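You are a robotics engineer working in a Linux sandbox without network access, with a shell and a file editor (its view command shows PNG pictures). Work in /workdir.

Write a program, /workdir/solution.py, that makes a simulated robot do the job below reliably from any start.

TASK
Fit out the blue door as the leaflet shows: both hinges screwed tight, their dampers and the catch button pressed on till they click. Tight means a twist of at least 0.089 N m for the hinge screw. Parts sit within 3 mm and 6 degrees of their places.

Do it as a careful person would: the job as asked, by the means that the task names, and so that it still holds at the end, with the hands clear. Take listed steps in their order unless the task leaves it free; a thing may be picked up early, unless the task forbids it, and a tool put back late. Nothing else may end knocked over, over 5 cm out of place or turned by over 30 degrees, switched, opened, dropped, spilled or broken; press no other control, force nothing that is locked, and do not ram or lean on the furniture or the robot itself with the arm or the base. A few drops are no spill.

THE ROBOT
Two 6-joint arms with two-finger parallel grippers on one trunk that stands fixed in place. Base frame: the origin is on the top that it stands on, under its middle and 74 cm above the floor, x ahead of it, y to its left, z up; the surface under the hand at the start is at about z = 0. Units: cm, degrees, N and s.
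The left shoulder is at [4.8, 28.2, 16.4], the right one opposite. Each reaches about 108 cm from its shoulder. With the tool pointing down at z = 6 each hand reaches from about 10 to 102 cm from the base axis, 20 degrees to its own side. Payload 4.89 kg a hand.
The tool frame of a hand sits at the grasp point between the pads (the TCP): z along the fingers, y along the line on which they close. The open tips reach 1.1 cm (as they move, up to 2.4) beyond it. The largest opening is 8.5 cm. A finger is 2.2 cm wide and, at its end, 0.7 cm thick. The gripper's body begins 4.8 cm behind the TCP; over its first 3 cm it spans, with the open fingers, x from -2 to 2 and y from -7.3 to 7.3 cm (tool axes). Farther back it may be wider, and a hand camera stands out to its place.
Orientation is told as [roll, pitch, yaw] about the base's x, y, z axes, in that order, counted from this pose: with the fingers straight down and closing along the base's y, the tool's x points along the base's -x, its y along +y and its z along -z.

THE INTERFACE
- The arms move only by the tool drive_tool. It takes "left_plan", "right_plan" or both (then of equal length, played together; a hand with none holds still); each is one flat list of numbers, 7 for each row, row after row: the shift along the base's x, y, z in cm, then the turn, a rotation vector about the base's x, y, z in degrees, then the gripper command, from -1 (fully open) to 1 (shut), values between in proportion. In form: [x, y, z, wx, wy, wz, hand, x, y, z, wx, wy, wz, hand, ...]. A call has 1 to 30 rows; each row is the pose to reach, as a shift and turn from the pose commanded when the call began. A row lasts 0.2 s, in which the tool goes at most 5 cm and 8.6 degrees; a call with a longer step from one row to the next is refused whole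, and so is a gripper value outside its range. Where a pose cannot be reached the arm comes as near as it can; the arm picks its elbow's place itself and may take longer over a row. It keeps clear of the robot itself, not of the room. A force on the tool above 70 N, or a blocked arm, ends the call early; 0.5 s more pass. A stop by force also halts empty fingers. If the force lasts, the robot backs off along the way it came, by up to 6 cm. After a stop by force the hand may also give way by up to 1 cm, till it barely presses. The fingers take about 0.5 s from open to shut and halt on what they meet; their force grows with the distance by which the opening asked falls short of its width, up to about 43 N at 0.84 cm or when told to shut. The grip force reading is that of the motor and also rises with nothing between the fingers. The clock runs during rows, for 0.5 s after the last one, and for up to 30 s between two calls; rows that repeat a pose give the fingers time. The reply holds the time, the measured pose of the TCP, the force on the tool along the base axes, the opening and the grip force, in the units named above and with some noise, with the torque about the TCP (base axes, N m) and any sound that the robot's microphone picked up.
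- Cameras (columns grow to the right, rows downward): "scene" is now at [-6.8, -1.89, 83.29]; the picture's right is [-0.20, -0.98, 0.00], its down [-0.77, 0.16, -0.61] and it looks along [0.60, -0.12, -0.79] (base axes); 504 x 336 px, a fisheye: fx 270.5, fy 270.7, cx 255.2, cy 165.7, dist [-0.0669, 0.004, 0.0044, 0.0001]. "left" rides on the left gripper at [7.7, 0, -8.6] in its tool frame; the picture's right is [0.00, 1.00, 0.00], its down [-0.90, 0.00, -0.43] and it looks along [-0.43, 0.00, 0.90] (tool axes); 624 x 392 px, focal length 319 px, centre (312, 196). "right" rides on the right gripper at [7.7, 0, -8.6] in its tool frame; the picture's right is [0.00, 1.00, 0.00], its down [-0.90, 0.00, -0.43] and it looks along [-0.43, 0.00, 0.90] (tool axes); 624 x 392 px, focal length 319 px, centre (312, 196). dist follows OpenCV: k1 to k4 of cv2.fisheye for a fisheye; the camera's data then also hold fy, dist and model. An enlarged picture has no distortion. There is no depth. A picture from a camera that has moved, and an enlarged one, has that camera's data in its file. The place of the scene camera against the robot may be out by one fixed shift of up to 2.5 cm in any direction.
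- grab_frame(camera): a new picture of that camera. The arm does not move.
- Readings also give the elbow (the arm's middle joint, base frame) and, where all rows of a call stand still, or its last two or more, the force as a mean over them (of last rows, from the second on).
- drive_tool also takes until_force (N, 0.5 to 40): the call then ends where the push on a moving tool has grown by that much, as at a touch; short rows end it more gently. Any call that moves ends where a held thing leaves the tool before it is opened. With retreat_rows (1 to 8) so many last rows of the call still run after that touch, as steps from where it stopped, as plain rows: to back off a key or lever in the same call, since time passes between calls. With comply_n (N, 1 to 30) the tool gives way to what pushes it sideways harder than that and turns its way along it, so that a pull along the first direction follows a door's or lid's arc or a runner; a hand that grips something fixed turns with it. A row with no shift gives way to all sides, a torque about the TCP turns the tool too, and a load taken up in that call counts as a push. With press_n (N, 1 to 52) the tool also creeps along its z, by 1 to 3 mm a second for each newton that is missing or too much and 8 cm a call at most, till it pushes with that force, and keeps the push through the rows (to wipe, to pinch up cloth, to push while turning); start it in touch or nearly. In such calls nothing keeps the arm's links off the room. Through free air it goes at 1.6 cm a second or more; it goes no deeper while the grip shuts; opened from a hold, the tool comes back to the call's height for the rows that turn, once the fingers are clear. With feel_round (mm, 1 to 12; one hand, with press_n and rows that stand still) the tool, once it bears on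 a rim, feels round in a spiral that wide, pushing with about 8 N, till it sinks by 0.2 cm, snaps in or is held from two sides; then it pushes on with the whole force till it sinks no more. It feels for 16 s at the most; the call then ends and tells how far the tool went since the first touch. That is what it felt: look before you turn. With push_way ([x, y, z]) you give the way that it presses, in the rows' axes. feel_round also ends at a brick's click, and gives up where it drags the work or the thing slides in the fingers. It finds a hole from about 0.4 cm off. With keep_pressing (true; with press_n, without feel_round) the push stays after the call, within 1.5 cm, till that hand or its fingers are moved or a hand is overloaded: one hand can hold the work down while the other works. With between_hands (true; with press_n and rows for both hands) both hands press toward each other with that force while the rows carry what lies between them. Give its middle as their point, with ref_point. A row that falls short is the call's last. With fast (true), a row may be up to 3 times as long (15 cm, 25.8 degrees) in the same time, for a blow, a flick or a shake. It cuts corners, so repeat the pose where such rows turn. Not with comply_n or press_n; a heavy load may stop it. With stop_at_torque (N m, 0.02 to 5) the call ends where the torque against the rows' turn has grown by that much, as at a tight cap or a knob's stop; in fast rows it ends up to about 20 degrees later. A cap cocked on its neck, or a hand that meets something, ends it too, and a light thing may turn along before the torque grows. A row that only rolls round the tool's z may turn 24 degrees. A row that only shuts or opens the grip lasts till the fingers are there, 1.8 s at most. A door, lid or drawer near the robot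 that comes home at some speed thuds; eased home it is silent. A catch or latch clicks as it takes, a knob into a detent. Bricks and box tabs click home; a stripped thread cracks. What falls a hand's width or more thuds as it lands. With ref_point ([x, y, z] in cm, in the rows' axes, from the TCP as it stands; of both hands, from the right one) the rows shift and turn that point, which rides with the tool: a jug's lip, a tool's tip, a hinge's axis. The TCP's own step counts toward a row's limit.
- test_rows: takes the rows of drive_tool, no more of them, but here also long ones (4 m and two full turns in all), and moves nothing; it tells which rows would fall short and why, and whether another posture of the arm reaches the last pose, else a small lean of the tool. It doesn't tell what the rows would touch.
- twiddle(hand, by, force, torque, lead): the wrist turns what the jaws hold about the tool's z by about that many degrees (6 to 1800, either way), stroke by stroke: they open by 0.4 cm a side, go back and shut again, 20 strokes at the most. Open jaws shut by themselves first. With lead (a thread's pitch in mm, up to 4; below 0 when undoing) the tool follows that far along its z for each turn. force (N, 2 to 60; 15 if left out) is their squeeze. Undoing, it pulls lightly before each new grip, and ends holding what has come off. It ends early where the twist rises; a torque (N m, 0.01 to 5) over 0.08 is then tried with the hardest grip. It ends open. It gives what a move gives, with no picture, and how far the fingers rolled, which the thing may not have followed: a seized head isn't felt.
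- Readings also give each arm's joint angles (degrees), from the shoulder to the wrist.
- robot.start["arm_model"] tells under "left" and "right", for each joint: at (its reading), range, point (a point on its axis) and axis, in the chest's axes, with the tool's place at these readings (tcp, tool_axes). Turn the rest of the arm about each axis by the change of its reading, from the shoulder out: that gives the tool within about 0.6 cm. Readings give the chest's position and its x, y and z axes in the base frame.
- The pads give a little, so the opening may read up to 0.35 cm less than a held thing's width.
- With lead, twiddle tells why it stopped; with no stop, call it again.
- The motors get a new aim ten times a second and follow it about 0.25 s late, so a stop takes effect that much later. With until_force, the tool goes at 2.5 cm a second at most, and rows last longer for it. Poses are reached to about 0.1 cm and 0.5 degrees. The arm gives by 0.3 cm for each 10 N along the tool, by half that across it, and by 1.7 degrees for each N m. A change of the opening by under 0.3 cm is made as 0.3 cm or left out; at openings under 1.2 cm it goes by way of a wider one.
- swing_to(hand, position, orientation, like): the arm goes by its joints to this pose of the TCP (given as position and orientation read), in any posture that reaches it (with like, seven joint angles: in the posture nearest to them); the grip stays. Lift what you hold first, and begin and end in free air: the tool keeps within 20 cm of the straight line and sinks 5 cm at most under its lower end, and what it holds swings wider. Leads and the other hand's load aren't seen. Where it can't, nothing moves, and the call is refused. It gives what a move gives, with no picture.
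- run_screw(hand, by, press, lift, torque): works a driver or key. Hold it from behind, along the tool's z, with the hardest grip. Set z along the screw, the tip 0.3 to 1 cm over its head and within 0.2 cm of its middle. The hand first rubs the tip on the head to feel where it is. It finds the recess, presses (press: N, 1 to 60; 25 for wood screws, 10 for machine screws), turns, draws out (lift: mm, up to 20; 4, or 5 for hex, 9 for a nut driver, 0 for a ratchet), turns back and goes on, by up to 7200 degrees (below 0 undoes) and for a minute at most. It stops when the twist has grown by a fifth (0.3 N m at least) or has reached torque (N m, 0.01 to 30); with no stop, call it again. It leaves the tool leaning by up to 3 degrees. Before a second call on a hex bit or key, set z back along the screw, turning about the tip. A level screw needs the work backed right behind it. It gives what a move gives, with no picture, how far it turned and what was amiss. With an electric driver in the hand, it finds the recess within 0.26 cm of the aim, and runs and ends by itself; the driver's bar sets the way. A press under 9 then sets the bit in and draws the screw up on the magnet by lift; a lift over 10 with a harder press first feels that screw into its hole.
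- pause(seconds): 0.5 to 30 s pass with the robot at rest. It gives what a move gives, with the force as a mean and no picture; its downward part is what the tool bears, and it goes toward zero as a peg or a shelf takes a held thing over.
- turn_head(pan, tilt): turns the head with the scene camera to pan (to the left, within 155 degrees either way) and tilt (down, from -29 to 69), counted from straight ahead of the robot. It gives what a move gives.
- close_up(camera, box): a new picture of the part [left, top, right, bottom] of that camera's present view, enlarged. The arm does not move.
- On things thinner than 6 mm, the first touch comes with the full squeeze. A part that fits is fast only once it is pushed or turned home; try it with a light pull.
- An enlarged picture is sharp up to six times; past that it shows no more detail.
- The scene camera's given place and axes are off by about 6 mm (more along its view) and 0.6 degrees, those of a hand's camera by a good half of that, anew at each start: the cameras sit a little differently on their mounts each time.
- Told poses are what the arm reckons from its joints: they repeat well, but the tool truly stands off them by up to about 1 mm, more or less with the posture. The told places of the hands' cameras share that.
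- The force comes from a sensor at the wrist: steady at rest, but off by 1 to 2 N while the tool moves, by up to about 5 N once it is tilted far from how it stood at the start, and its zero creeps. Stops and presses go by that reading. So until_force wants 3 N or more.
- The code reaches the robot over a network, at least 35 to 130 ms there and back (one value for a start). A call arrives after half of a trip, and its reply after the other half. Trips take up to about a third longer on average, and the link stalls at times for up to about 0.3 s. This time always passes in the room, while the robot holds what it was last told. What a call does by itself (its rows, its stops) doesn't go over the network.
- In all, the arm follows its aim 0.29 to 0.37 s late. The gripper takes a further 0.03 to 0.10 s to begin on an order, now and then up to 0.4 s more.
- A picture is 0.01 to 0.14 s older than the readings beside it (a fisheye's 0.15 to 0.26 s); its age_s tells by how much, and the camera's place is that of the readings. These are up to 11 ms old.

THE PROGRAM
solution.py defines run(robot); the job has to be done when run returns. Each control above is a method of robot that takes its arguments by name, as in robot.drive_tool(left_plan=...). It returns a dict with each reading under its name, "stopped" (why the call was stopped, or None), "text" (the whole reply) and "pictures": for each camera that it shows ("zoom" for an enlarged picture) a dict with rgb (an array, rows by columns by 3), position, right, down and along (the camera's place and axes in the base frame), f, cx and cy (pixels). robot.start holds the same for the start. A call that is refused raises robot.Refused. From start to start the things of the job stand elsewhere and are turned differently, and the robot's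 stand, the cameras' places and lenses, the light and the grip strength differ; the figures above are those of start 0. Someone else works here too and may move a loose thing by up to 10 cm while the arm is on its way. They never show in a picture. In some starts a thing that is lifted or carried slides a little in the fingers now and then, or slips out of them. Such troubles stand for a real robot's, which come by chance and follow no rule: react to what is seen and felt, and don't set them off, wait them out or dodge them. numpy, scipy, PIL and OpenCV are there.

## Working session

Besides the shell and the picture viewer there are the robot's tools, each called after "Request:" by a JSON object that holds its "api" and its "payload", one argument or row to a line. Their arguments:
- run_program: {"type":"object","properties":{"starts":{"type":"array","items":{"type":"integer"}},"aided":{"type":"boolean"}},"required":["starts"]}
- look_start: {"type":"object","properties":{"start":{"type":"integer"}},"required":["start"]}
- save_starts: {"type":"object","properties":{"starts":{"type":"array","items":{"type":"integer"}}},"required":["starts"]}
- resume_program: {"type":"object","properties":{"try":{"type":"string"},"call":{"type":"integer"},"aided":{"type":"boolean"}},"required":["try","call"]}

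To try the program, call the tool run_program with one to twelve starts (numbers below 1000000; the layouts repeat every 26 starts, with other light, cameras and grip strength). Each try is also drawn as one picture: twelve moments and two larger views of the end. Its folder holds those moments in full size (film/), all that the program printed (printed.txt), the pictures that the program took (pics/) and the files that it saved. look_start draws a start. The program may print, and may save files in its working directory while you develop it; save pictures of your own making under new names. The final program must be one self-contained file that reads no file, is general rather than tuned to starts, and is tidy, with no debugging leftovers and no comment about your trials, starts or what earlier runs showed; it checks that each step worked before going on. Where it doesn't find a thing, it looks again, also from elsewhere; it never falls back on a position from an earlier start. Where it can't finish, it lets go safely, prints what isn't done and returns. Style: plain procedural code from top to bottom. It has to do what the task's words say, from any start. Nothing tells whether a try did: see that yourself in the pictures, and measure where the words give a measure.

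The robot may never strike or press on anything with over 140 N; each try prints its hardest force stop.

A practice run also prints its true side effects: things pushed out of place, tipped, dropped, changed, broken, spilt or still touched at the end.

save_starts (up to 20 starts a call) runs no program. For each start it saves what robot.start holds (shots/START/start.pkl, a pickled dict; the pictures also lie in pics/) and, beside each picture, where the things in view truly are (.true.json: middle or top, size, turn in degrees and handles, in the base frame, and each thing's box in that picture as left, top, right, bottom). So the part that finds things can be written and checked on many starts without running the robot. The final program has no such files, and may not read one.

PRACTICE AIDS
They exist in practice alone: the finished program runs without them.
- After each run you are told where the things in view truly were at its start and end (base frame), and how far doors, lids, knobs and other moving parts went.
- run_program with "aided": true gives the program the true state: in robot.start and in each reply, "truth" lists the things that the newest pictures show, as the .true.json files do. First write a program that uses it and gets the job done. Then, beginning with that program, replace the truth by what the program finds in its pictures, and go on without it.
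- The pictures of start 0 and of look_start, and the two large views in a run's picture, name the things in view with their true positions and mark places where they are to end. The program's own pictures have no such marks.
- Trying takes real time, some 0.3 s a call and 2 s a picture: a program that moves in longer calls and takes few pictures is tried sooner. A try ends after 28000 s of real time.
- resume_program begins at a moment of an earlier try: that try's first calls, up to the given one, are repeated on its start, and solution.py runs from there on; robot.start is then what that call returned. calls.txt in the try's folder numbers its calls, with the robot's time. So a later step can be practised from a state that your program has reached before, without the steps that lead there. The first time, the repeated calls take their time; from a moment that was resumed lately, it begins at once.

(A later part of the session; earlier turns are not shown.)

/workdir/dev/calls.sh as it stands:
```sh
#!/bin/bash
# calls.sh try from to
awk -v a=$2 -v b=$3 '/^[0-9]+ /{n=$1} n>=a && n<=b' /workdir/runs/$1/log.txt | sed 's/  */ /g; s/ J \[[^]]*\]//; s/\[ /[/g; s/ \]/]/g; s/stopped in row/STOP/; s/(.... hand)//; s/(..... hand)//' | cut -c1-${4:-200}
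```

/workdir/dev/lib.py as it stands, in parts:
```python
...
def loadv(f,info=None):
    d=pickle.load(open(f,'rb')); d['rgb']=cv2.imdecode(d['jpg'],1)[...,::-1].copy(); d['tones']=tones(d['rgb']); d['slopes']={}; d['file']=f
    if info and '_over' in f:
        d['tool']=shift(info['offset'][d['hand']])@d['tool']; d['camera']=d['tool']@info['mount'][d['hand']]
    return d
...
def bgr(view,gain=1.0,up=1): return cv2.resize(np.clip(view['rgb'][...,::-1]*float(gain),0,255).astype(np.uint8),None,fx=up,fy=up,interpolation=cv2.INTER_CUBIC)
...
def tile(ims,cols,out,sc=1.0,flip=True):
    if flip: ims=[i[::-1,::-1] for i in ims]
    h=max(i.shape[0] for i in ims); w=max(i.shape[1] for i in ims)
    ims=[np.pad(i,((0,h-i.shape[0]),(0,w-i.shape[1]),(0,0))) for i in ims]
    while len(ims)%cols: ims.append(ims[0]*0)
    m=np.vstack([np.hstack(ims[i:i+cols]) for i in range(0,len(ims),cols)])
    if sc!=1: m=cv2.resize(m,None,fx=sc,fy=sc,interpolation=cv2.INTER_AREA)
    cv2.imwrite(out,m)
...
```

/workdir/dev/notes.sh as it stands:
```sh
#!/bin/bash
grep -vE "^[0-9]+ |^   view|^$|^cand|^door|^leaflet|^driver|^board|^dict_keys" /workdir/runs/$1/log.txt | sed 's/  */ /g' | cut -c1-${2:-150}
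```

View /tmp/m.png

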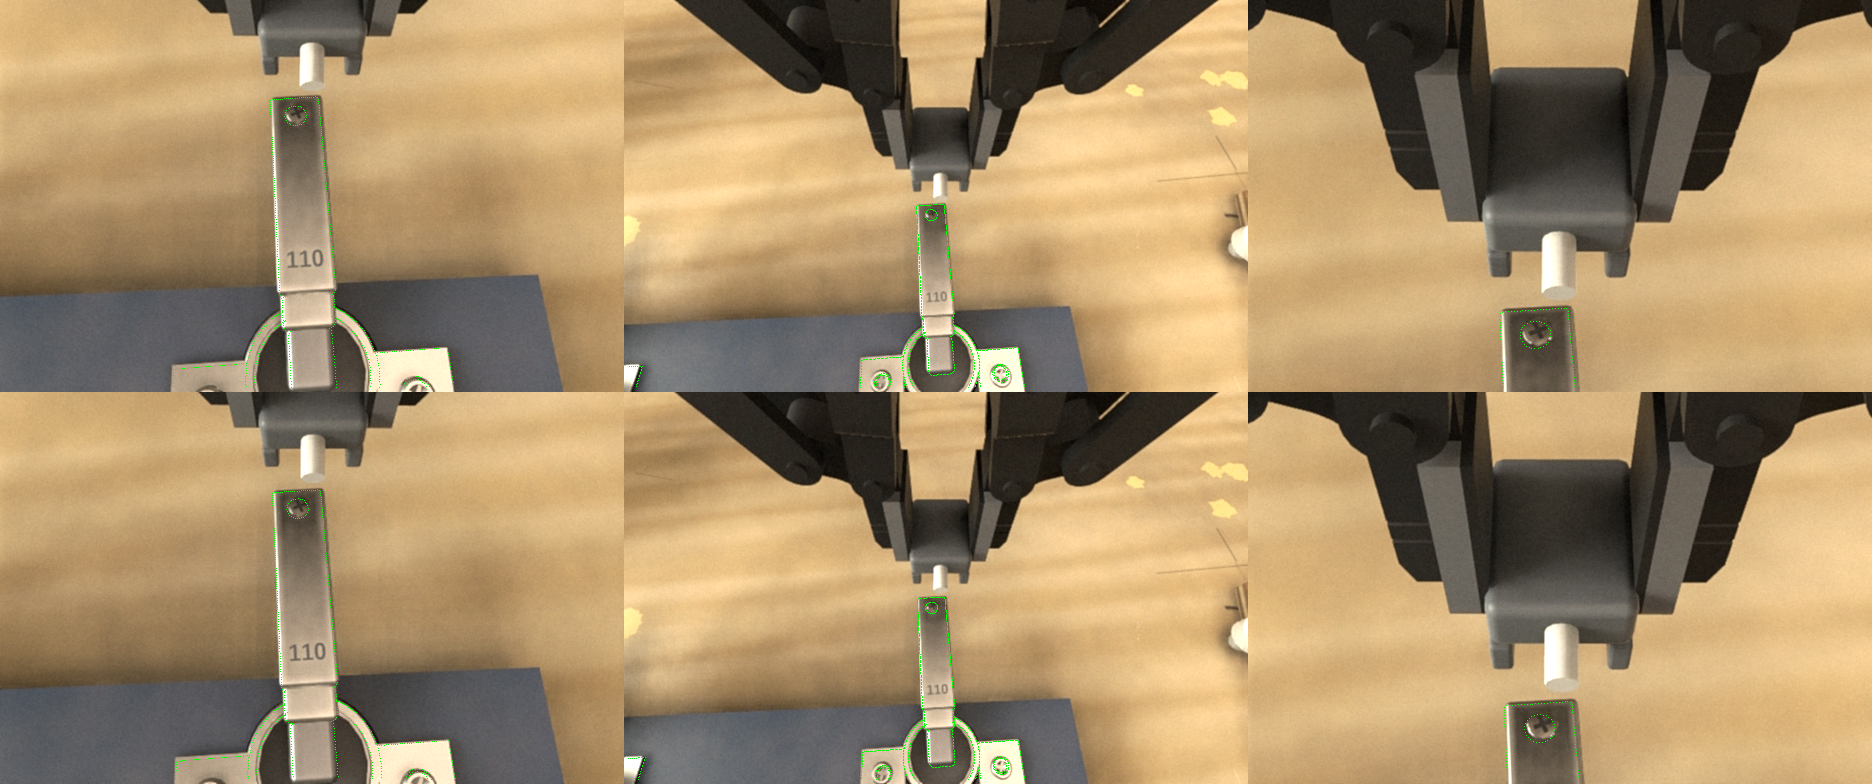

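```bash
cd /workdir; dev/notes.sh 049_start122 170 | sed -n '/CHECKPOINT .* screw/,$p' | grep -vE "^wide|^track" | sed "s/'contact.*'width'/w/; s/'up.*'rough'/r/" | head -120
```

```text
CHECKPOINT 330 screw real 439 cpu 52
located screw [ 47.534 -25.022 0.357] from [ 47.502 -25.03 0.357] tilt 79.0 share 0.41
PLAN screw {'cost': -0.03, w: 0.88, 'opening': 1.88, r: False, 'gap': 0.33, 'hand': 'right', 'direct': T
hover [0.067 0.006 0. ] 0.1 share 0.43
load screw [0.026 0.007 0. ] [2.045 1.727 1.445] share 0.54 plain 0.52
entry [-0.049 -0.001 -0.042]
pull 5.9
CHECKPOINT 363 screw real 569 cpu 76
located screw [ 35.68 -44.971 1.257] from [ 35.714 -44.99 1.257] tilt 79.0 share 0.42
PLAN screw {'cost': -0.03, w: 0.88, 'opening': 1.88, r: False, 'gap': 0.33, 'hand': 'right', 'direct': 
hover [ 0.088 -0.027 0. ] 0.2 share 0.54
load screw [-0.014 -0.032 -0.001] [-1.944 1.118 -1.642] share 0.69 plain 0.66
SETBACK entry
SLIPPED OUT
CHECKPOINT 389 screw real 657 cpu 93
NOREACH 438 right hand would fall short: row 3, 4, 5 (row 3: the arm would meet the robot's body; short by 1.8 cm and 5.0 degrees; another posture of the arm reaches the 
NOREACH 439 right hand would fall short: row 3, 4, 5 (row 3: the arm would meet the robot's body; short by 1.8 cm and 5.0 degrees; another posture of the arm reaches the 
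NOREACH 440 right hand would fall short: row 3, 4, 5 (row 3: the arm would meet the robot's body; short by 1.8 cm and 5.0 degrees; another posture of the arm reaches the 
NOREACH 441 right hand would fall short: row 6, 7, 8 (row 6: the arm would meet the robot's body; short by 1.2 cm and 3.0 degrees; another posture of the arm reaches the 
located screw [ 17.995 -29.609 0.342] from [ 17.2 -28.6 1.2] tilt 6.0 share 0.16
located screw [ 34.275 -22.606 0.357] from [ 34.241 -22.614 0.357] tilt 79.0 share 0.35
PLAN screw {'cost': 0.49, w: 1.7, 'opening': 2.7, r: np.True_, 'gap': 0.46, 'hand': 'right', 'direct':
hover [-0.055 -0.027 0. ] 0.6 share 0.44
SLIPPED OUT
SETBACK take
CHECKPOINT 462 screw real 767 cpu 109
located screw [ 34.337 -22.594 0.357] from [ 34. -22.6 1.2] tilt 79.0 share 0.48
located screw [ 16.014 -25.614 2.499] from [ 15. -26.6 1.2] tilt 108.0 share 0.09
located screw [ 34.393 -22.57 0.357] from [ 34.337 -22.594 0.357] tilt 79.0 share 0.35
PLAN screw {'cost': 0.22, w: 1.7, 'opening': 2.7, r: np.True_, 'gap': 0.48, 'hand': 'right', 'direct': 
hover [-0.008 -0.038 0. ] 0.1 share 0.61
CHECKPOINT 542 screw real 872 cpu 123
located screw [22.808 -9.757 2.157] from [ 22.939 -10.189 2.439] tilt 79.0 share 0.44
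PLAN screw {'cost': -1.55, w: 0.88, 'opening': 1.88, r: False, 'gap': 0.57, 'hand': 'right', 'direct': Fa
hover [0.076 0.091 0. ] 0.2 share 0.56
CHECKPOINT 566 screw real 927 cpu 134
located screw [ 22.902 -10.276 2.157] from [ 22.959 -10.247 2.158] tilt 79.0 share 0.38
PLAN screw {'cost': -0.03, w: 0.88, 'opening': 1.88, r: False, 'gap': 0.33, 'hand': 'right', 'direct': T
hover [-0.028 -0.042 0. ] 1.3 share 0.73
load screw [-0.006 -0.027 -0.001] [-2.327 1.197 -1.016] share 0.71 plain 0.71
entry [ 0.013 -0.026 0.009]
pull 7.4
CHECKPOINT 598 screw real 1012 cpu 144
located screw [ 30.802 -22.926 0.357] from [ 30.802 -22.949 0.357] tilt 79.0 share 0.39
PLAN screw {'cost': 0.53, w: 1.7, 'opening': 2.7, r: np.True_, 'gap': 0.48, 'hand': 'right', 'direct': 
hover [-0.007 -0.002 0. ] 1.0 share 0.50
CHECKPOINT 623 screw real 1065 cpu 150
located screw [22.388 -9.973 2.157] from [ 22.909 -10.326 2.5 ] tilt 79.0 share 0.38
PLAN screw {'cost': -0.03, w: 0.88, 'opening': 1.88, r: False, 'gap': 0.33, 'hand': 'right', 'direct': T
hover [-0.029 -0. 0. ] 0.2 share 0.68
load screw [-0.026 -0.03 -0.001] [-2.176 1.762 -1.249] share 0.64 plain 0.61
entry [ 0.051 -0.04 0.005]
pull 6.8
CHECKPOINT 654 screw real 1143 cpu 159
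located screw [70.406 -9.01 0.242] from [71.6 -8. 1.2] tilt 160.0 share 0.17
located screw [ 73.111 -18.32 1.867] from [ 72.6 -19.2 1.2] tilt 28.0 share 0.16
located screw [ 70.374 -10.985 0.335] from [ 71.4 -10.6 1.2] tilt 156.0 share 0.17
located screw [ 70.229 -10.058 -0.208] from [ 70.374 -10.985 0.335] tilt 102.0 share 0.17
NOREACH 780 right hand would fall short: row 3, 4, 5 (row 3: the arm would meet the robot's body; short by 2.1 cm and 6.0 degrees; another posture of the arm reaches the 
NOREACH 781 right hand would fall short: row 3, 4, 5 (row 3: the arm would meet the robot's body; short by 2.1 cm and 6.0 degrees; another posture of the arm reaches the 
NOREACH 782 right hand would fall short: row 3, 4, 5 (row 3: the arm would meet the robot's body; short by 2.1 cm and 6.0 degrees; another posture of the arm reaches the 
NOREACH 783 right hand would fall short: row 6, 7, 8 (row 6: the arm would meet the robot's body; short by 1.6 cm and 4.0 degrees; another posture of the arm reaches the 
located screw [ 17.302 -29.682 1.018] from [ 17.2 -28.6 1.2] tilt 84.0 share 0.15
located damper [35.001 17.248 1.896] from [35.223 17.354 1.2 ] tilt 0.0 share 0.79
located damper [43.81 22.448 1.857] from [43.846 22.377 1.2 ] tilt 0.0 share 0.61
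located button [ 32.396 -33.069 1.914] from [ 32.4 -33. 1.2] tilt 0.0 share 0.73
located screw [ 16.212 -26.139 2.692] from [ 15.2 -25.8 1.2] tilt 85.0 share 0.07
located damper [34.998 17.249 1.891] from [35.023 17.154 1.2 ] tilt 0.0 share 0.79
located damper [43.807 22.433 1.836] from [43.846 22.577 1.2 ] tilt 0.0 share 0.80
located button [ 32.4 -33.085 1.899] from [ 32. -32.6 1.2] tilt 0.0 share 0.56
located screw [ 73.531 -18.232 2.176] from [ 72.6 -19.2 1.2] tilt 26.0 share 0.16
located screw [ 70.389 -10.909 0.146] from [ 71.4 -10.6 1.2] tilt 155.0 share 0.18
located screw [ 70.257 -10.729 -0.189] from [ 70.389 -10.909 0.146] tilt 102.0 share 0.16
CHECKPOINT 971 end real 1461 cpu 187
```

```bash
cd /workdir; dev/calls.sh 049_start122 378 389 200; cat src/5find.py src/6locate.py
```

```text
378 take_screw r t 553.1 n 18 {'until_force': 5} p [37.74 -45.24 3.15] o [-0.5, 60.1, -9.0] F [-0.5, -0.6, 3.6] Tq [-0.03, -0.47, 0.02] w 1.85 g 0.0 | 
379 take_screw r t 554.8 n 3 p [37.74 -45.24 3.15] o [-0.5, 60.1, -9.0] F [-0.2, -0.8, 3.5] Tq [-0.01, -0.41, 0.01] w 0.89 g 41.0 | 
380 take_screw r t 556.4 n 4 p [37.79 -45.25 5.72] o [-0.5, 60.1, -9.0] F [-0.1, -0.5, 2.9] Tq [-0.01, -0.35, 0.0] w 0.89 g 40.4 | 
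382 set_screw r t 559.6 n 11 p [37.71 -18.76 7.24] o [28.6, 8.7, 45.6] F [-0.4, 0.1, 1.1] Tq [-0.03, -0.14, 0.05] w 0.89 g 41.0 | 
383 set_screw r t 562.7 n 11 p [37.6 2.81 8.46] o [0.0, -19.1, 85.7] F [-0.1, 0.7, 0.5] Tq [-0.11, -0.03, 0.01] w 0.89 g 40.6 | 
 view 110 set_screw
 view 111 set_screw
wide [-0.019 -0.086] yaw -4.17 share 0.77
track door [-0.028 -0.002 -0.008] [-1.35, 0.0] share 0.53
 view 112 set_screw
load screw [-0.014 -0.032 -0.001] [-1.944 1.118 -1.642] share 0.69 plain 0.66
387 set_screw r t 565.5 n 4 p [37.21 -0.82 7.92] o [0.4, -20.1, 83.0] F [-0.1, 0.9, 0.4] Tq [-0.15, 0.01, 0.02] w 0.89 g 40.7 | 
388 set_screw r t 566.8 n 4 p [37.23 -0.8 5.51] o [0.4, -20.1, 83.0] F [-0.4, 0.7, 1.1] Tq [-0.14, -0.04, 0.02] w 0.0 g 33.4 | STOP 4 : the held thing left the tool; the commanded pose is now the meas
SETBACK entry
389 set_screw r t 568.4 n 4 p [37.25 -0.83 8.53] o [0.4, -20.1, 83.0] F [-0.6, 0.7, 0.3] Tq [-0.11, -0.07, -0.01] w 0.0 g 32.5 | 
SLIPPED OUT
CHECKPOINT 389 screw real 657 cpu 93

# ---------------------------------------------------------------- finding things from above

CELL = 0.2
GROUND = np.dstack([*np.mgrid[10:74:CELL, -62:62:CELL], np.zeros((320, 620))])


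def ramp(values, low, high):
    return np.clip((values - low) / (high - low), 0, 1).astype(np.float32)


def against_table(views, channel):
    """How much one of the tones of each pixel exceeds that of the table, which fills most of what each camera sees."""
    table = {hand: np.median([v["tones"][::8, ::8, channel] for v in views if v["hand"] == hand]) for hand in {v["hand"] for v in views}}
    return [cv2.GaussianBlur(v["tones"][..., channel], (0, 0), 1.3) - table[v["hand"]] for v in views]


def mosaic(views, images, height):
    """The images that go with the views, laid on a level plane; NaN where none shows it."""
    total, weight = 0.0, 0.0
    for view, image in zip(views, images):
        uv = project(view, GROUND + height * Z)
        values = sample(image, uv)
        w = np.clip(np.minimum(uv, np.array(image.shape[::-1]) - 1 - uv).min(2), 0, 60) * ~np.isnan(values)
        total, weight = total + w * np.nan_to_num(values), weight + w
    return np.where(weight > 0, total / (weight + 1e-6), np.nan)


def stencil(size, outlines, margin=0):
    """A mask of convex outlines, given in pixels."""
    mask = np.zeros(size, np.uint8)
    for uv in outlines:
        cv2.fillConvexPoly(mask, cv2.convexHull(np.clip(uv * 8, -1e6, 1e6).round().astype(np.int32)), 1, shift=3)
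    return cv2.dilate(mask, np.ones((2 * margin + 1,) * 2, np.uint8)) > 0


def footprint(model, T, margin=0):
    return stencil(GROUND.shape[:2], [(apply(T, s["points"]) - GROUND[0, 0])[:, 1::-1] / CELL for s in model["solids"]], margin)


def silhouette(view, model, T, margin=0):
    seen = [apply(inverse(view["camera"]) @ T, s["points"]) for s in model["solids"]]
    return stencil(view["tones"].shape[:2], [pixels(view, np.maximum(p, [-np.inf, -np.inf, 1])) for p in seen], margin)


def best_cover(likeness, model, yaws, beside=None):
    """The pose on the table at which a model covers what is like it and has the unlike beside it, with a score up to 1."""
    likeness = np.nan_to_num(likeness, nan=0.5).astype(np.float32)
    half = int(max(np.linalg.norm(s["points"][:, :2], axis=1).max() for s in (beside or model)["solids"]) / CELL) + 7
    found = []
    for yaw in yaws:
        inner, outer = (stencil((2 * half + 1,) * 2, [apply(spin(yaw * Z), s["points"])[:, 1::-1] / CELL + half for s in m["solids"]], margin)
                        for m, margin in ((model, 0), (beside, 0) if beside else (model, 6)))
        outer &= ~inner
        response = cv2.filter2D(likeness, -1, np.float32(inner / inner.sum() - outer / outer.sum()))
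        cell = np.unravel_index(response.argmax(), response.shape)
        found.append((pose(turn(yaw * Z), GROUND[cell]), response[cell]))
    return max(found, key=lambda f: f[1])


def find_fixed(views):
    """Find the door, the leaflet, the boards and the driver. Returns their poses by name, for those that were seen."""
    warmth, reaches, found = mosaic(views, against_table(views, 1), BOARD_TOP), [1.5, 1.0, 0.7, 0.5, 0.35], {}

    def better_way_round(kind, T):
        marks = {**SHAPES[kind], "solids": SHAPES[kind]["solids"][1:]}
        return max(((T @ spin(yaw * Z), fit(marks, T @ spin(yaw * Z), views, flat(0.3), [0.7, 0.5])[1]) for yaw in (0, 180)), key=lambda f: f[1])

    T, score = best_cover(ramp(warmth, -0.3, -0.42), DOOR, range(-90, 90, 3))
    note("door", score)  # DEV
    if score > 0.5:
        found["door"] = better_way_round("door", fit(DOOR, shift(DOOR_TOP * Z) @ T, views, flat(1), reaches)[0])[0]
        warmth[footprint(DOOR, T, 5)] = 0
    T, score = best_cover(ramp(warmth, -0.06, -0.14), LEAFLET_FOOT, range(-45, 46, 3), BEFORE_LEAFLET)
    note("leaflet", score)  # DEV
    if score > 0.3:
        found["leaflet"] = fit(LEAFLET, T, views, flat(0.5), reaches[1:])[0]
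        warmth[footprint(LEAFLET, T, 15)] = 0
    black, yellow = (mosaic(views, against_table(views, channel), 2.5) for channel in (0, 2))
    T, score = best_cover(np.maximum(ramp(black, -0.5, -0.7), ramp(yellow, 0.02, 0.08)) * (warmth != 0), DRIVER, range(0, 360, 5))
    note("driver", score)  # DEV
    if score > 0.5:
        found["driver"] = fit(DRIVER, shift(BOARD_TOP * Z) @ T, views, flat(0.5), reaches[2:])[0]
    for _ in range(2):
        T, score = best_cover(ramp(warmth, 0.03, 0.13), BARE_BOARD, range(-90, 90, 3))
        note("board", score)  # DEV
        if score > 0.2:
            warmth[footprint(BARE_BOARD, T)] = 0
            T = fit(BARE_BOARD, T, views, flat(1), reaches)[0]
            ways = {kind: better_way_round(kind, T) for kind in ("hinge board", "screw board") if kind not in found}
            note(ways.keys(), [w[1] for w in ways.values()])  # DEV
            kind = max(ways, key=lambda k: ways[k][1])
            found[kind] = ways[kind][0]
    return found


def specks(view, warmth):
    """How much each pixel is like a small steel thing: greyer than what is round it, and rich in corners."""
    around = cv2.medianBlur(np.uint8(255 * ramp(warmth, -1, 1)), 41) / 127.5 - 1
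    grey = cv2.GaussianBlur(np.float32(around - warmth), (0, 0), 2.5)
    corners = cv2.cornerMinEigenVal(cv2.GaussianBlur(view["tones"][..., 0], (0, 0), 1), 11)
    return np.maximum(grey, 0) * np.sqrt(np.maximum(corners, 0)) / 0.05


def strangeness(view, warmth, kind):
    """How much each pixel is like a part of this kind that isn't known yet."""
    image = specks(view, warmth) if kind == "screw" else ramp(warmth, -0.03, -0.2)
    image[silhouette(view, DOOR, door()["pose"], 4)] = np.nan
    face = silhouette(view, DOOR_FACE, door()["pose"]) & ~silhouette(view, DOOR_MARKS, door()["pose"], 4)
    if face.sum() > 3000:
        image[face] = ramp(warmth[face] - np.median(warmth[face]), 0.07, 0.17)
    for thing in state["things"]:
        if thing["kind"].endswith("board"):
            image[silhouette(view, BOARD_LABEL, thing["pose"], 3)] *= 0.3
        elif thing is not door():
            image[silhouette(view, thing["shape"], thing["pose"], 4 if thing["kind"] in PARTS else 10)] = np.nan
    return image


def candidates(views, kind):
    """Points near which the middle of a part of this kind may lie, the likeliest first."""
    likeness = np.nan_to_num(mosaic(views, [strangeness(v, w, kind) for v, w in zip(views, against_table(views, 1))], 1.4))
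    likeness[GROUND[..., 0] < 14] = 0
    while True:
        T, score = best_cover(likeness, SHAPES[kind], range(0, 360, 10) if kind in ("hinge", "damper") else [0])
        note("cand", kind, T[:2, 3], score)  # DEV
        if score < (0.08 if kind == "screw" else 0.3):
            return
        centre = middle_of(kind, T)
        on_door = (np.abs(apply(inverse(door()["pose"]), centre)[:2]) < [12, 14.9]).all()
        yield np.array([*centre[:2], 2.5 if on_door else 1.2])
        likeness[footprint(SHAPES[kind], T, 4)] = 0

# ---------------------------------------------------------------- finding a part from close by

def attitudes(kind):
    """The ways in which a part may lie."""
    if kind in ("screw", "button"):
        return [np.eye(3), turn(180 * Y)] + [turn(yaw * Z) @ turn(tilt * Y) for tilt in (25, 55, 79, 100, 130, 155) for yaw in range(0, 360, 18)]
    leans = [np.eye(3)] + [turn(22 * turn(way * Z) @ X) for way in range(0, 360, 60)] + [turn(roll * X) for roll in (90, 180, 270)]
    return [turn(yaw * Z) @ lean for lean in leans for yaw in range(0, 360, 15)]


def edge_maps(view):
    """A quarter-size map of the edges that face each of eight ways."""
    gx, gy = slopes(view, 2)
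    maps = []
    for way in np.arange(8) * np.pi / 8:
        across, along = (np.linalg.norm(gx * np.cos(a) + gy * np.sin(a), axis=2) for a in (way, way + np.pi / 2))
        strength = np.maximum(across - 0.6 * along, 0)
        maps.append(np.pad(cv2.GaussianBlur(cv2.dilate(np.float32(strength ** 2 / (strength ** 2 + 0.05 ** 2)), np.ones((3, 3))), (0, 0), 1.2), 40))
    return np.array(maps)


def rough_poses(kind, views, centre):
    """For each attitude, the place near centre where the outline best meets the edges in all views; the best first."""
    _, middle, radius = PARTS[kind]
    reach, step = 0.9 + radius / 10, radius / 20
    grid = centre + np.mgrid[-reach:reach:step, -reach:reach:step, -1.2:1.6:step].reshape(3, -1).T
    moves = [np.clip(np.round((project(v, grid) - project(v, centre)) / 4).astype(int), -40, 40) + 40 for v in views]
    maps, found = [edge_maps(v) for v in views], []
    for R in attitudes(kind):
        score = np.zeros(len(grid))
        for view, moved, edges in zip(views, moves, maps):
            T = inverse(view["camera"]) @ pose(R, centre - R @ middle)
            points, normals, _ = contour({**SHAPES[kind], "loops": []}, T, view, radius / 16)
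            ways = np.round(np.arctan2(normals[:, 1], normals[:, 0]) * 8 / np.pi).astype(int) % 8
            cells = np.round(pixels(view, apply(T, points)) / 4).astype(int)
            if len(points):
                score += np.mean([edges[w, v:v + 81, u:u + 81] for w, (u, v) in zip(ways, cells)], 0)[moved[:, 1], moved[:, 0]]
        found.append((score.max(), pose(R, grid[score.argmax()] - R @ middle)))
    return [T for _, T in sorted(found, key=lambda f: -f[0])]


def middle_of(kind, T):
    return apply(T, PARTS[kind][1])


def refit(kind, T, views, spread, frame=None):
    reaches = PARTS[kind][2] * np.array([0.1, 0.08, 0.06, 0.045, 0.035, 0.03])
    return fit(SHAPES[kind], T, views, spread, reaches, shift(middle_of(kind, T)) if frame is None else frame)


def lowest(kind, T):
    return min(apply(T, s["points"])[:, 2].min() for s in SHAPES[kind]["solids"])


def locate(kind, views, centre):
    """The pose of a part near centre, and the share of its outline that the pictures show."""
    fits = [refit(kind, T, views, [0.5] * 3 + [20] * 3) for T in rough_poses(kind, views, centre)[:6]]
    T, share = max(fits, key=lambda f: f[1])
    if kind == "screw" and abs(angle(T[:3, 2], Z) - LYING) < 13:
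        T = pose(turn((LYING - angle(T[:3, 2], Z)) * unit(np.cross(Z, T[:3, 2]))) @ T[:3, :3], T[:3, 3])
        drop = min((level + 0.43 - T[2, 3] for level in (0, BOARD_TOP, DOOR_TOP)), key=abs)
        if abs(drop) < 0.25:
            return refit(kind, shift(drop * Z) @ T, views, flat(0.2, 10))
    return max(fits, key=lambda f: f[1])
```

```bash
cd /workdir; ls runs/049_start122/film; grep -E "^   view|CHECKPOINT" runs/049_start122/log.txt | sed -n '/CHECKPOINT 363/,/CHECKPOINT 654/p' | grep -E "set_|CHECK" | tr '\n' ';'; cat > /tmp/a.py <<'E'
exec(open('/workdir/dev/lib.py').read())
fs=sorted(glob.glob('/workdir/runs/049_start122/v*set_screw.pkl'))
ims=[bgr(loadv(f),1.3) for f in fs[3:12]]
tile(ims,3,'/tmp/m.png',0.9)
E
OMP_NUM_THREADS=1 python3 /tmp/a.py
```

```text
00_0s.png
01_39s.png
02_96s.png
03_149s.png
04_212s.png
05_303s.png
06_483s.png
07_665s.png
08_818s.png
09_961s.png
10_1184s.png
11_1349s.png
CHECKPOINT 363 screw real 569 cpu 76;   view 110 set_screw;   view 111 set_screw;   view 112 set_screw;CHECKPOINT 389 screw real 657 cpu 93;CHECKPOINT 462 screw real 767 cpu 109;CHECKPOINT 542 screw real 872 cpu 123;CHECKPOINT 566 screw real 927 cpu 134;   view 162 set_screw;   view 163 set_screw;   view 164 set_screw;CHECKPOINT 598 screw real 1012 cpu 144;CHECKPOINT 623 screw real 1065 cpu 150;   view 173 set_screw;   view 174 set_screw;   view 175 set_screw;CHECKPOINT 654 screw real 1143 cpu 159;
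```

View /tmp/m.png

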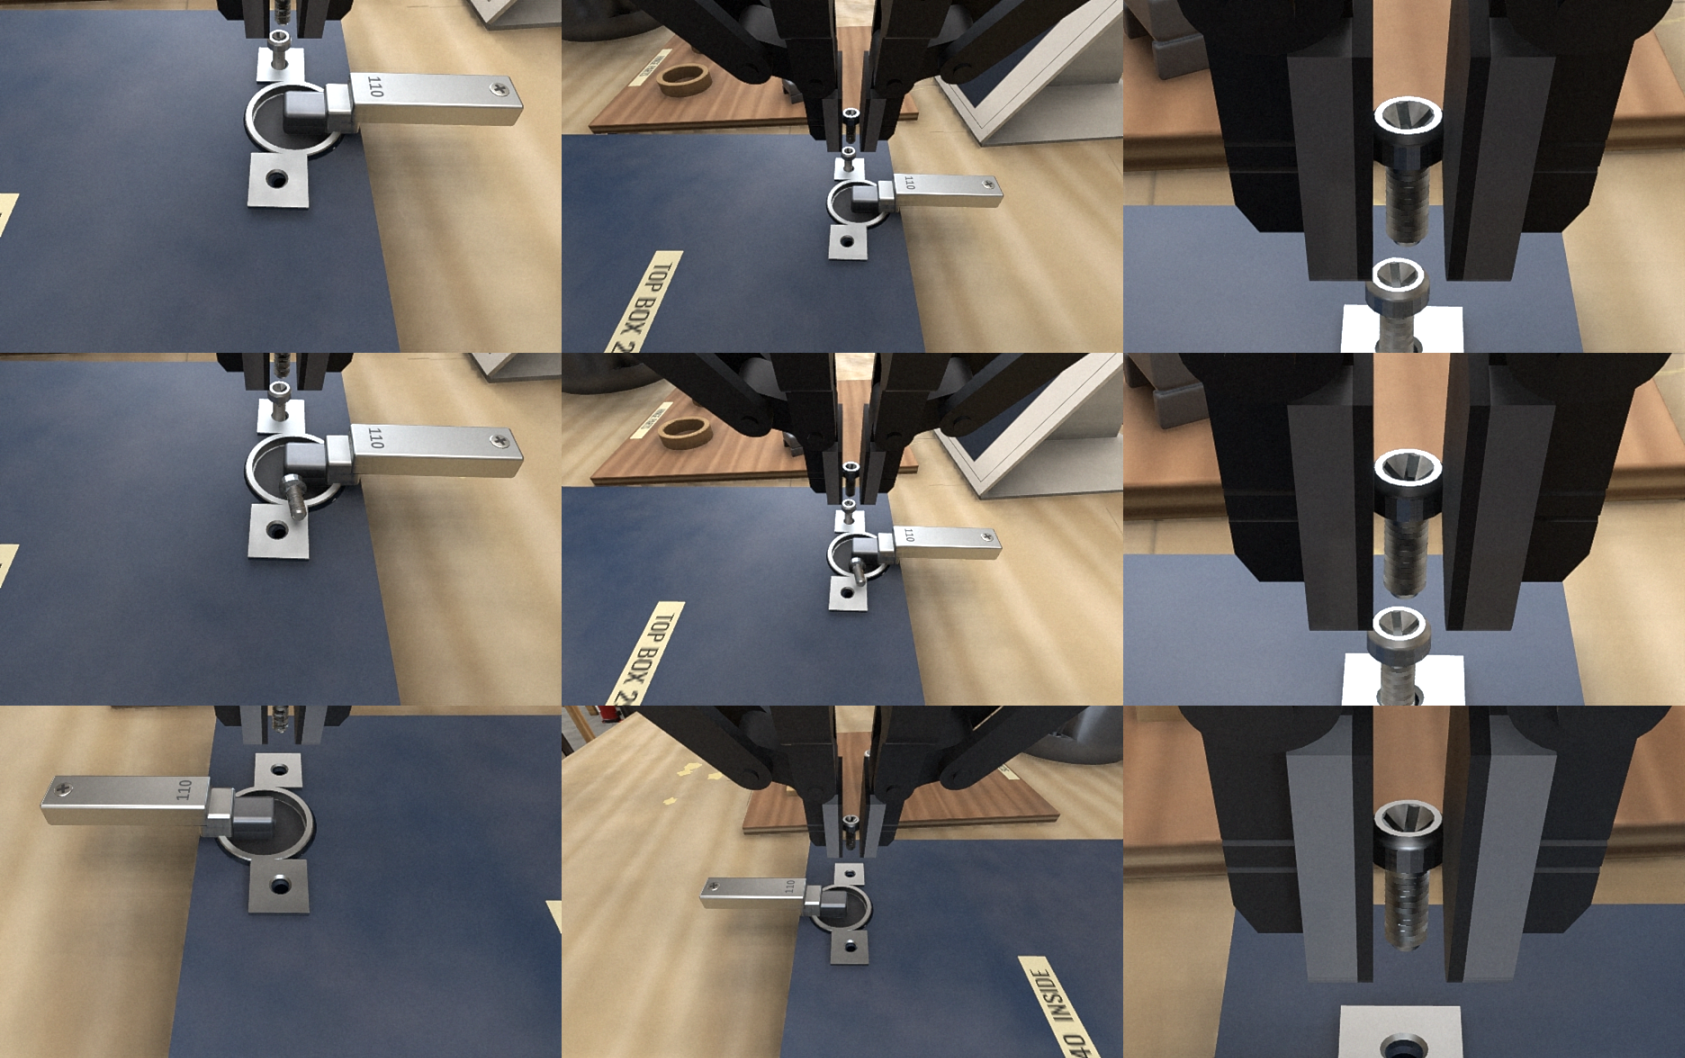

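```bash
cd /workdir; for r in $(ls runs | grep -E '^04[4-9]'); do f=runs/$r/log.txt; [ -f $f ] || continue; grep -B1 -hE "held thing left" $f | grep -E "^[0-9]" | grep "held thing" | sed 's/  */ /g; s/ J \[[^]]*\]//; s/F \[.*\] w/w/' | cut -c1-130 | sed "s/^/$r /"; done; grep -c "SLIPPED" runs/04[4-9]*/log.txt | grep -v ":0"; sed -n 95,264p src/1vis.py
```

```text
046_start1 554 take_screw r t 829.4 n 3 p [ 43.79 -26.35 3.59] o [0.3, -0.4, -89.2] w 0.0 g 33.0 | stopped in row 3 (right hand): the held th
049_start110 258 take_hinge l t 323.8 n 4 p [31.6 1.65 8.05] o [-0.3, 0.3, 79.0] w 0.0 g 33.3 | stopped in row 4 (left hand): the held thing le
049_start110 428 set_screw r t 570.9 n 12 p [45.69 -1.93 8. ] o [-14.9, -21.9, -29.0] w 0.0 g 35.7 | stopped in row 8 (right hand): the held th
049_start110 948 tighten r t 1550.8 n 18 {'stop_at_torque': 0.094} p [ 45.27 -11.06 4.84] o [0.0, -0.4, 93.8] w 0.0 g 34.1 | stopped in row 10 
049_start115 203 set_hinge l t 223.5 n 20 p [29.71 22.5 7.52] o [-2.0, -0.1, 108.5] w 0.0 g 31.3 | stopped in row 4 (left hand): the held thing
049_start115 468 set_screw r t 664.2 n 14 p [ 44.62 -25.82 6.77] o [37.4, -1.3, 9.4] w 0.0 g 34.9 | stopped in row 14 (right hand): the held th
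049_start120 853 tighten r t 1450.9 n 18 {'stop_at_torque': 0.094} p [ 39.9 -11.78 4.72] o [0.0, -0.1, 97.3] w 0.0 g 38.8 | stopped in row 8 (r
049_start122 242 lay_hinge l t 325.0 n 14 p [22.38 22.24 8.03] o [2.8, -16.1, 147.4] w 0.0 g 32.2 | stopped in row 11 (left hand): the held thi
049_start122 388 set_screw r t 566.8 n 4 p [37.23 -0.8 5.51] o [0.4, -20.1, 83.0] w 0.0 g 33.4 | stopped in row 4 (right hand): the held thing 
049_start122 462 take_screw r t 668.5 n 4 p [ 34.22 -21.76 5.08] o [0.1, -0.2, -92.7] w 0.0 g 32.9 | stopped in row 4 (right hand): the held th
runs/049_start110/log.txt:2
runs/049_start115/log.txt:2
runs/049_start122/log.txt:3
    cloud = np.vstack(cloud)
    return cloud[np.unique((cloud / spacing).round(), axis=0, return_index=True)[1]]


def shape(solids, rims=(), holes=(), sunk=0.1):
    """Convex solids give the outline; rims and holes are closed edges that face the z axis, up to sunk deep."""
    return {"solids": [solid(s) for s in solids], "loops": [(l, 0) for l in rims] + [(l, 1) for l in holes], "sunk": sunk}


def hidden(planes, eye, points, slack):
    """Whether a convex solid, shrunk by slack, lies between the eye and each point."""
    a = planes[:, :3] @ eye + planes[:, 3] + slack
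    b = (points - eye) @ planes[:, :3].T
    with np.errstate(divide="ignore", invalid="ignore"):
        t = -a / b
    enter = np.where(b < 0, t, 0).max(1)
    leave = np.where(b >= 0, t, 1).min(1)
    return enter < np.minimum(leave, 1)

# ---------------------------------------------------------------- pictures

def tones(rgb):
    """Log brightness, warmth (red over blue) and tint (green) of a picture."""
    l = np.log(rgb.astype(np.float32) + 12)
    return np.dstack([l.mean(2), l[..., 0] - l[..., 2], l[..., 1] - (l[..., 0] + l[..., 2]) / 2])


def slopes(view, level):
    if level not in view["slopes"]:
        image = view["tones"] * np.float32([1, 2, 2])
        for _ in range(level):
            image = cv2.pyrDown(image)
        image = cv2.GaussianBlur(image, (0, 0), 0.8)
        image[..., 1:] = cv2.GaussianBlur(image[..., 1:], (0, 0), 0.7)
        view["slopes"][level] = [cv2.Sobel(image, cv2.CV_32F, *d, scale=0.125) for d in ((1, 0), (0, 1))]
    return view["slopes"][level]


def pixels(view, points):
    """Pixels of points given in the camera's frame."""
    return points[..., :2] / points[..., 2:] * view["f"] + view["centre"]


def project(view, points):
    return pixels(view, apply(inverse(view["camera"]), points))


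def sample(image, uv):
    uv = uv.astype(np.float32)
    return cv2.remap(image, uv[..., 0], uv[..., 1], cv2.INTER_LINEAR, borderMode=cv2.BORDER_REPLICATE)


def contour(model, T, view, step):
    """Visible edge points of a model at T in the camera's frame, with outward normals in the picture."""
    eye = inverse(T)[:3, 3]
    loops = []
    for s in model["solids"]:
        seen = apply(T, s["points"])
        rays = seen if seen[:, 2].min() > 1 else s["points"] - eye
        order = cv2.convexHull(np.float32(1000 * rays[:, :2] / rays[:, 2:]), returnPoints=False)[:, 0]
        loops.append((s["points"][order], 0, 0.012))
    loops += [(l, dark, model["sunk"]) for l, dark in model["loops"] if eye[2] - l[0, 2] > 0.3 * np.linalg.norm(eye - l[0])]
    points, normals, darks, slacks = [], [], [], []
    for loop, dark, slack in loops:
        seen = apply(T, loop)
        ahead = np.roll(seen, -1, 0)
        planes = np.cross(seen, ahead)
        length = 2 * np.linalg.norm(planes, axis=1) / np.linalg.norm(seen + ahead, axis=1) + 1e-9
        ends = np.cumsum(length)
        n = max(10, int(ends[-1] / step))
        s = (np.arange(n) + 0.5) * ends[-1] / n
        i = np.searchsorted(ends, s)
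        part = (1 - (ends[i] - s) / length[i])[:, None]
        points.append(loop[i] * (1 - part) + np.roll(loop, -1, 0)[i] * part)
        normals.append(-np.sign(np.sum(planes @ seen.mean(0))) * planes[i, :2] / np.linalg.norm(planes[i, :2], axis=1, keepdims=True))
        darks.append(np.full(n, dark))
        slacks.append(np.full(n, slack))
    points, normals, darks, slacks = (np.concatenate(a) for a in (points, normals, darks, slacks))
    seen = apply(T, points)
    uv = pixels(view, seen)
    keep = (seen[:, 2] > 1) & (uv > 4).all(1) & (uv < np.array(view["tones"].shape[1::-1]) - 5).all(1)
    for s in model["solids"]:
        keep &= ~hidden(s["planes"], eye, points, slacks[:, None])
    for planes in view.get("screens", ()):
        keep &= ~hidden(planes, np.zeros(3), seen, 0.0)
    return points[keep], normals[keep], darks[keep]


def edge_strength(view, uv, normals, darks, reach, n):
    """Contrast across lines of 2n+1 samples that run reach pixels either way along the normals."""
    level = int(np.clip(np.round(np.log2(reach / n)), 0, 3))
    line = uv[:, None] + normals[:, None] * (np.arange(-n, n + 1) * reach / n)[None, :, None]
    gx, gy = (sample(g, line / 2 ** level) for g in slopes(view, level))
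    nx, ny = normals[:, 0, None, None], normals[:, 1, None, None]
    across, along = gx * nx + gy * ny, gy * nx - gx * ny
    strength = np.linalg.norm(across, axis=2) - 0.6 * np.linalg.norm(along, axis=2)
    strength[(darks[:, None] > 0) & (across[..., 0] < 0)] = 0
    return np.maximum(strength, 0)


def find_edges(view, uv, normals, darks, reach):
    """The four clearest edges on each line: their offsets in pixels, and weights from 0 to 1."""
    n = int(np.clip(reach * 1.3, 4, 14))
    s = edge_strength(view, uv, normals, darks, reach, n)
    before, here, after = s[:, :-2], s[:, 1:-1], s[:, 2:]
    peak = np.where((here > before) & (here >= after), here, 0)
    offset = np.arange(1 - n, n) + 0.5 * (before - after) / np.minimum(before - 2 * here + after, -1e-6)
    best = np.argsort(-peak, axis=1)[:, :4]
    peak = np.take_along_axis(peak, best, 1)
    weight = peak ** 2 / (peak ** 2 + 0.03 ** 2) * np.sqrt(peak / (peak[:, :1] + 1e-6))
    return np.take_along_axis(np.clip(offset, -n, n), best, 1) * reach / n, weight


def align(sights, spread, reaches, step=0.12, x=None):
    """Find the numbers x that lay models on the edges in the pictures.

    A sight is a model, a view and a function of x and the view that gives the model's pose in
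    the camera's frame. spread is the doubt about each number, and reaches tell how far (cm)
    edges are sought, pass by pass. Returns x and the share of the outlines that lies on an edge.
    """
    spread = np.asarray(spread, float)
    x = np.zeros(len(spread)) if x is None else x.copy()
    share = 0.0
    for reach in reaches:
        slope, offsets, weights = [], [], []
        for model, view, place in sights:
            T = place(x, view)
            points, normals, darks = contour(model, T, view, max(step, reach / 2))
            if not len(points):
                continue
            seen = apply(T, points)
            uv = pixels(view, seen)
            scale = np.median(seen[:, 2]) / view["f"]
            offset, weight = find_edges(view, uv, normals, darks, max(reach / scale, 2.5))
            moved = [pixels(view, apply(place(x + d, view), points)) - uv for d in np.eye(len(x)) * 1e-3]
            slope.append(np.einsum("kij,ij->ik", np.array(moved), normals) * scale / 1e-3)
            offsets.append(offset * scale)
            weights.append(weight)
        if not slope:
            return x, 0.0
        J, offsets, weights = np.vstack(slope), np.vstack(offsets), np.vstack(weights)
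        dx = np.zeros(len(x))
        for width in reach * np.array([0.6, 0.5, 0.4, 0.33, 0.27, 0.22]):
            near = weights * np.exp(-0.5 * ((offsets - (J @ dx)[:, None]) / width) ** 2)
            w = near / (near.sum(1, keepdims=True) + 0.15)
            trust = 0.1 / width ** 2
            H = trust * J.T @ (J * w.sum(1)[:, None]) + np.diag(spread ** -2)
            dx = np.linalg.solve(H, trust * J.T @ (w * offsets).sum(1) - x / spread ** 2)
        x += dx
        share = near.max(1).mean()
    return x, share


def fit(model, T, views, spread, reaches, frame=None):
    """The pose near T that lays a model on the edges in the views, and the share that then lies on an edge.

    spread is how far it may shift along and turn about the axes of frame.
    """
    free, frame = np.flatnonzero(spread), shift(T[:3, 3]) if frame is None else frame

    def moved(x):
        return frame @ nudge(np.eye(6)[:, free] @ x) @ inverse(frame) @ T

    x, share = align([(model, v, lambda x, view: inverse(view["camera"]) @ moved(x)) for v in views], np.array(spread)[free], reaches, 0.7 * reaches[-1])
    return moved(x), share


def flat(doubt, degrees=None):
    """The spread of a thing that can only slide and turn where it lies."""
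    return [doubt, doubt, 0, 0, 0, 4 * doubt if degrees is None else degrees]
```

```bash
cd /workdir; dev/calls.sh 049_start120 455 475 230 | grep -v view; grep -h "passed its limit" runs/04[4-7]*/log.txt | sed 's/  */ /g; s/ J \[[^]]*\]//' | cut -c1-220
```

```text
456 see_screw r t 695.3 n 7 p [49.9 -35.36 7.34] o [0.1, 18.3, -14.4] F [1.0, 0.6, -0.5] Tq [-0.1, 0.19, 0.06] w 2.27 g 0.0 | 
459 see_screw r t 697.4 n 6 p [55.09 -21.62 6.51] o [0.2, 30.8, -14.4] F [1.9, 1.3, -0.5] Tq [-0.18, 0.29, 0.17] w 2.27 g 0.1 | 
located screw [45.14 -25.467 0.357] from [45.162 -25.473 0.357] tilt 79.0 share 0.42
track screw board [0.004 0.047 -0.042] [] share 0.71
PLAN screw {'cost': 0.97, 'contact': [0.98, -0.0, 2.17], 'width': 1.69, 'opening': 2.69, 'up': [0.0, -0.0, 1.0], 'rough': np.True_, 'gap': 0.35, 'hand': 'right', 'direct': False} 0.0
461 take_screw r t 701.1 n 3 p [55.12 -21.66 6.51] o [0.2, 30.8, -14.4] F [1.9, 0.9, -0.6] Tq [-0.13, 0.29, 0.13] w 2.67 g 0.0 | 
463 take_screw r t 703.7 n 9 p [46.03 -25.48 5.08] o [0.4, 0.1, 3.3] F [-0.1, -0.1, 0.2] Tq [0.02, 0.03, 0.03] w 2.67 g 0.1 | 
hover [0.009 -0.004 0.] 0.1 share 0.42
465 take_screw r t 705.1 n 3 p [46.03 -25.47 4.4] o [0.4, 0.2, 3.3] F [0.4, 0.2, -0.1] Tq [-0.02, 0.08, 0.03] w 2.67 g 0.0 | 
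466 take_screw r t 709.1 n 17 {'until_force': 5} p [46.03 -25.46 2.61] o [0.4, 0.2, 3.3] F [-0.3, -0.1, 0.5] Tq [0.01, 0.0, 0.03] w 2.67 g 0.1 | 
467 take_screw r t 710.4 n 3 p [46.15 -25.49 3.19] o [0.4, 0.0, 3.4] F [0.6, -1.5, 6.1] Tq [0.04, 0.2, 0.05] w 0.0 g 39.2 | STOP 1 : the force on the tool passed its limit at 105 N (the readings are from after the stop); the comma
468 take_screw r t 711.8 n 3 p [46.07 -25.52 3.2] o [0.4, 0.0, 3.4] F [0.3, -0.2, 0.0] Tq [0.03, 0.07, 0.02] w 2.67 g 0.1 | stops so far: 1, the hardest at 105 N
469 take_screw r t 713.1 n 3 p [46.02 -25.51 5.15] o [0.4, 0.0, 3.4] F [0.3, -0.1, 0.1] Tq [0.01, 0.09, 0.01] w 2.67 g 0.0 | stops so far: 1, the hardest at 105 N
SETBACK take
CHECKPOINT 469 screw real 877 cpu 145
471 see_screw r t 716.9 n 5 p [50.95 -16.29 7.81] o [-0.1, 13.1, 3.4] F [0.9, 0.4, -0.4] Tq [-0.07, 0.14, 0.05] w 2.67 g 0.0 | stops so far: 1, the hardest at 105 N
474 see_screw r t 719.1 n 6 p [47.23 -29.19 11.3] o [0.0, -12.0, 3.5] F [-0.2, -0.6, 0.2] Tq [0.11, 0.01, 0.03] w 2.67 g 0.1 | stops so far: 1, the hardest at 105 N
928 tighten r t 1551.0 n 3 p [ 44.88 -15.37 4.78] o [0.2, -0.1, 124.4] F [-0.5, 0.5, -0.1] Tq [-0.09, -0.04, 0.02] w 0.0 g 35.3 | stopped in row 3 (right hand): the force on the tool passed its limit at 71 N (the reading
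```

```bash
cd /workdir; cat > dev/takes.py <<'E'
import sys,re,ast
for r in sys.argv[1:]:
    L=open('/workdir/runs/%s/log.txt'%r).read().split('CHECKPOINT')
    out=[]
    for blk in L:
        m=re.search(r"PLAN (\w+) (\{.*\}) (\S+)",blk)
        if not m:
            if 'PLAN' in blk: out.append('NOPLAN')
            continue
        d=ast.literal_eval(m[2].replace('np.True_','True').replace('np.False_','False'))
        ws=re.findall(r"\d+ take_\w+ .* w (\S+) g (\S+)",blk)
        w=[float(a) for a,b in ws if float(b)>15]
        s='%s%s%s w%.1f>%s x%.1f p%d'%(m[1][:2],'R' if d['rough'] else '','D' if d['direct'] else '',d['width'],'%.1f'%w[0] if w else '-',d['contact'][0],float(m[3]))
        for k,t in (('SLIPPED','SLIP'),('SETBACK take','TAKE'),('SETBACK entry','ENTRY'),('SETBACK set_in','SETIN'),('SETBACK fast','FAST'),('passed its limit','HARD')):
            if k in blk: s+=' '+t+('x%d'%blk.count(k) if blk.count(k)>1 else '')
        if d['rough'] or re.search('[A-Z]{4}',s): out.append(s)
    print(r,' | '.join(out))
E
python3 dev/takes.py $(ls runs | grep -E '^04[69]')
```

```text
046_start1 scD w0.9>0.9 x-0.0 p2 ENTRY | scR w1.7>- x0.9 p0 TAKE | scR w1.7>1.7 x-0.9 p0 | scR w1.7>0.0 x0.9 p0 TAKE | scR w1.7>0.4 x-1.1 p0
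046_start20 sc w0.9>- x-0.0 p0 TAKE | scR w0.5>0.4 x-0.7 p50 | scR w1.7>0.4 x-1.0 p0 | daD w2.3>2.3 x-0.0 p0 ENTRY
046_start3 daD w2.3>2.3 x-0.0 p0 ENTRYx4 SETIN | daR w3.9>3.9 x0.0 p0
046_start6 hiR w1.8>1.8 x0.0 p21 | scD w0.9>0.9 x-0.8 p60 ENTRYx2 SETIN | scD w0.9>0.9 x0.0 p0 ENTRYx4 SETIN | scD w0.9>0.9 x-0.0 p1 ENTRYx4 SETIN | scD w0.9>0.9 x0.0 p0 ENTRYx4 SETIN | scD w0.9>0.9 x-0.0 p1 ENTRYx4 SETIN | scD w0.9>0.9 x0.0 p0 ENTRYx4 SETIN | scD w0.9>0.9 x-0.8 p60 ENTRYx4 SETIN | scD w0.9>0.9 x0.0 p1 ENTRYx4 SETIN | scD w0.9>0.9 x-0.8 p60 ENTRYx4 SETIN | scD w0.9>0.9 x-0.0 p0 ENTRYx4 SETIN
049_start104 daR w3.9>3.9 x0.0 p0 | daD w2.3>2.3 x-0.0 p0 ENTRYx2
049_start106 daD w2.3>2.3 x-0.0 p0 ENTRYx4 | daR w3.9>3.9 x-0.0 p0 | daR w3.9>3.9 x-0.3 p55 | daD w2.3>2.3 x-0.0 p0 ENTRYx5 SETIN | daD w2.3>2.3 x-0.0 p1 ENTRYx5 SETIN | daD w2.3>2.3 x-0.0 p1 ENTRYx5 SETIN | daD w2.3>2.3 x0.0 p1 ENTRYx5 SETIN | daD w2.3>2.3 x-0.0 p2 ENTRYx5 SETIN | daD w2.3>2.3 x0.0 p1 ENTRYx5 SETIN | daD w2.3>2.3 x0.0 p1 ENTRYx5 SETIN | daD w2.3>2.3 x0.0 p0 ENTRYx5 SETIN | daD w2.3>2.3 x-0.0 p1 ENTRYx5 SETIN | daD w2.3>2.3 x-0.0 p0 ENTRYx5 SETIN
049_start110 hiR w1.8>1.8 x-0.0 p21 | hiD w1.4>1.5 x0.0 p0 SLIP TAKE | hiD w1.4>1.5 x0.0 p0 ENTRY | scD w0.9>0.9 x-0.8 p55 SLIP | scR w0.5>0.4 x-0.8 p40
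049_start111 scR w1.7>0.4 x-1.1 p0
049_start112 hiR w1.8>1.8 x0.0 p35 | sc w0.9>- x-0.0 p0 TAKE | scR w1.7>0.4 x0.5 p0
049_start113 scR w0.5>0.4 x-0.8 p50 | scR w1.7>0.0 x-0.6 p0 TAKE | scR w1.7>0.4 x0.9 p0 | daD w2.3>2.3 x-0.0 p0 ENTRYx5 SETIN | daD w2.3>2.3 x-0.0 p0 ENTRYx5 SETIN | daD w2.3>2.3 x-0.0 p0 ENTRYx5 SETIN | daD w2.3>2.3 x0.0 p0 ENTRYx5 SETIN | daD w2.3>2.3 x0.0 p0 ENTRYx5 SETIN | daD w2.3>2.3 x-0.0 p0 ENTRYx5 SETIN | daD w2.3>2.3 x-0.0 p0 ENTRYx5 SETIN | daD w2.3>2.3 x0.0 p0 ENTRYx5 SETIN | daD w2.3>2.3 x0.0 p0 ENTRYx5 SETIN | daD w2.3>2.3 x-0.0 p0 ENTRYx5 SETIN | daD w2.3>2.3 x-0.0 p0 ENTRYx5 SETIN | daD w2.3>2.3 x-0.0 p0 ENTRYx5 SETIN | daD w2.3>2.3 x-0.0 p0 ENTRYx5 SETIN | daD w2.3>2.3 x-0.0 p0 ENTRYx5 SETIN | daD w2.3>2.3 x0.0 p0 ENTRYx5 SETIN | daD w2.3>2.3 x0.0 p0 ENTRYx5 SETIN | daD w2.3>2.3 x0.0 p0 ENTRYx5 SETIN
049_start115 hiD w1.4>1.5 x-0.0 p2 SLIP | scD w0.9>0.9 x-0.8 p60 SLIP
049_start120 scD w0.9>0.9 x-0.8 p45 ENTRY SETIN | scR w1.3>0.0 x1.5 p15 TAKE | scR w1.7>0.0 x1.0 p0 TAKE HARDx2 | scR w1.7>0.4 x-0.8 p0
049_start122 hi w1.4>1.5 x-0.0 p30 SLIP | scD w0.9>0.9 x-0.8 p60 SLIP ENTRY | scR w1.7>0.4 x-0.8 p0 SLIP TAKE | scR w1.7>0.4 x0.9 p0 | scR w1.7>0.4 x-1.1 p0
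049_start125 scR w0.5>0.4 x-0.0 p60 | scR w1.4>0.9 x-0.0 p0 | daD w2.3>2.3 x0.0 p10 ENTRYx2
```

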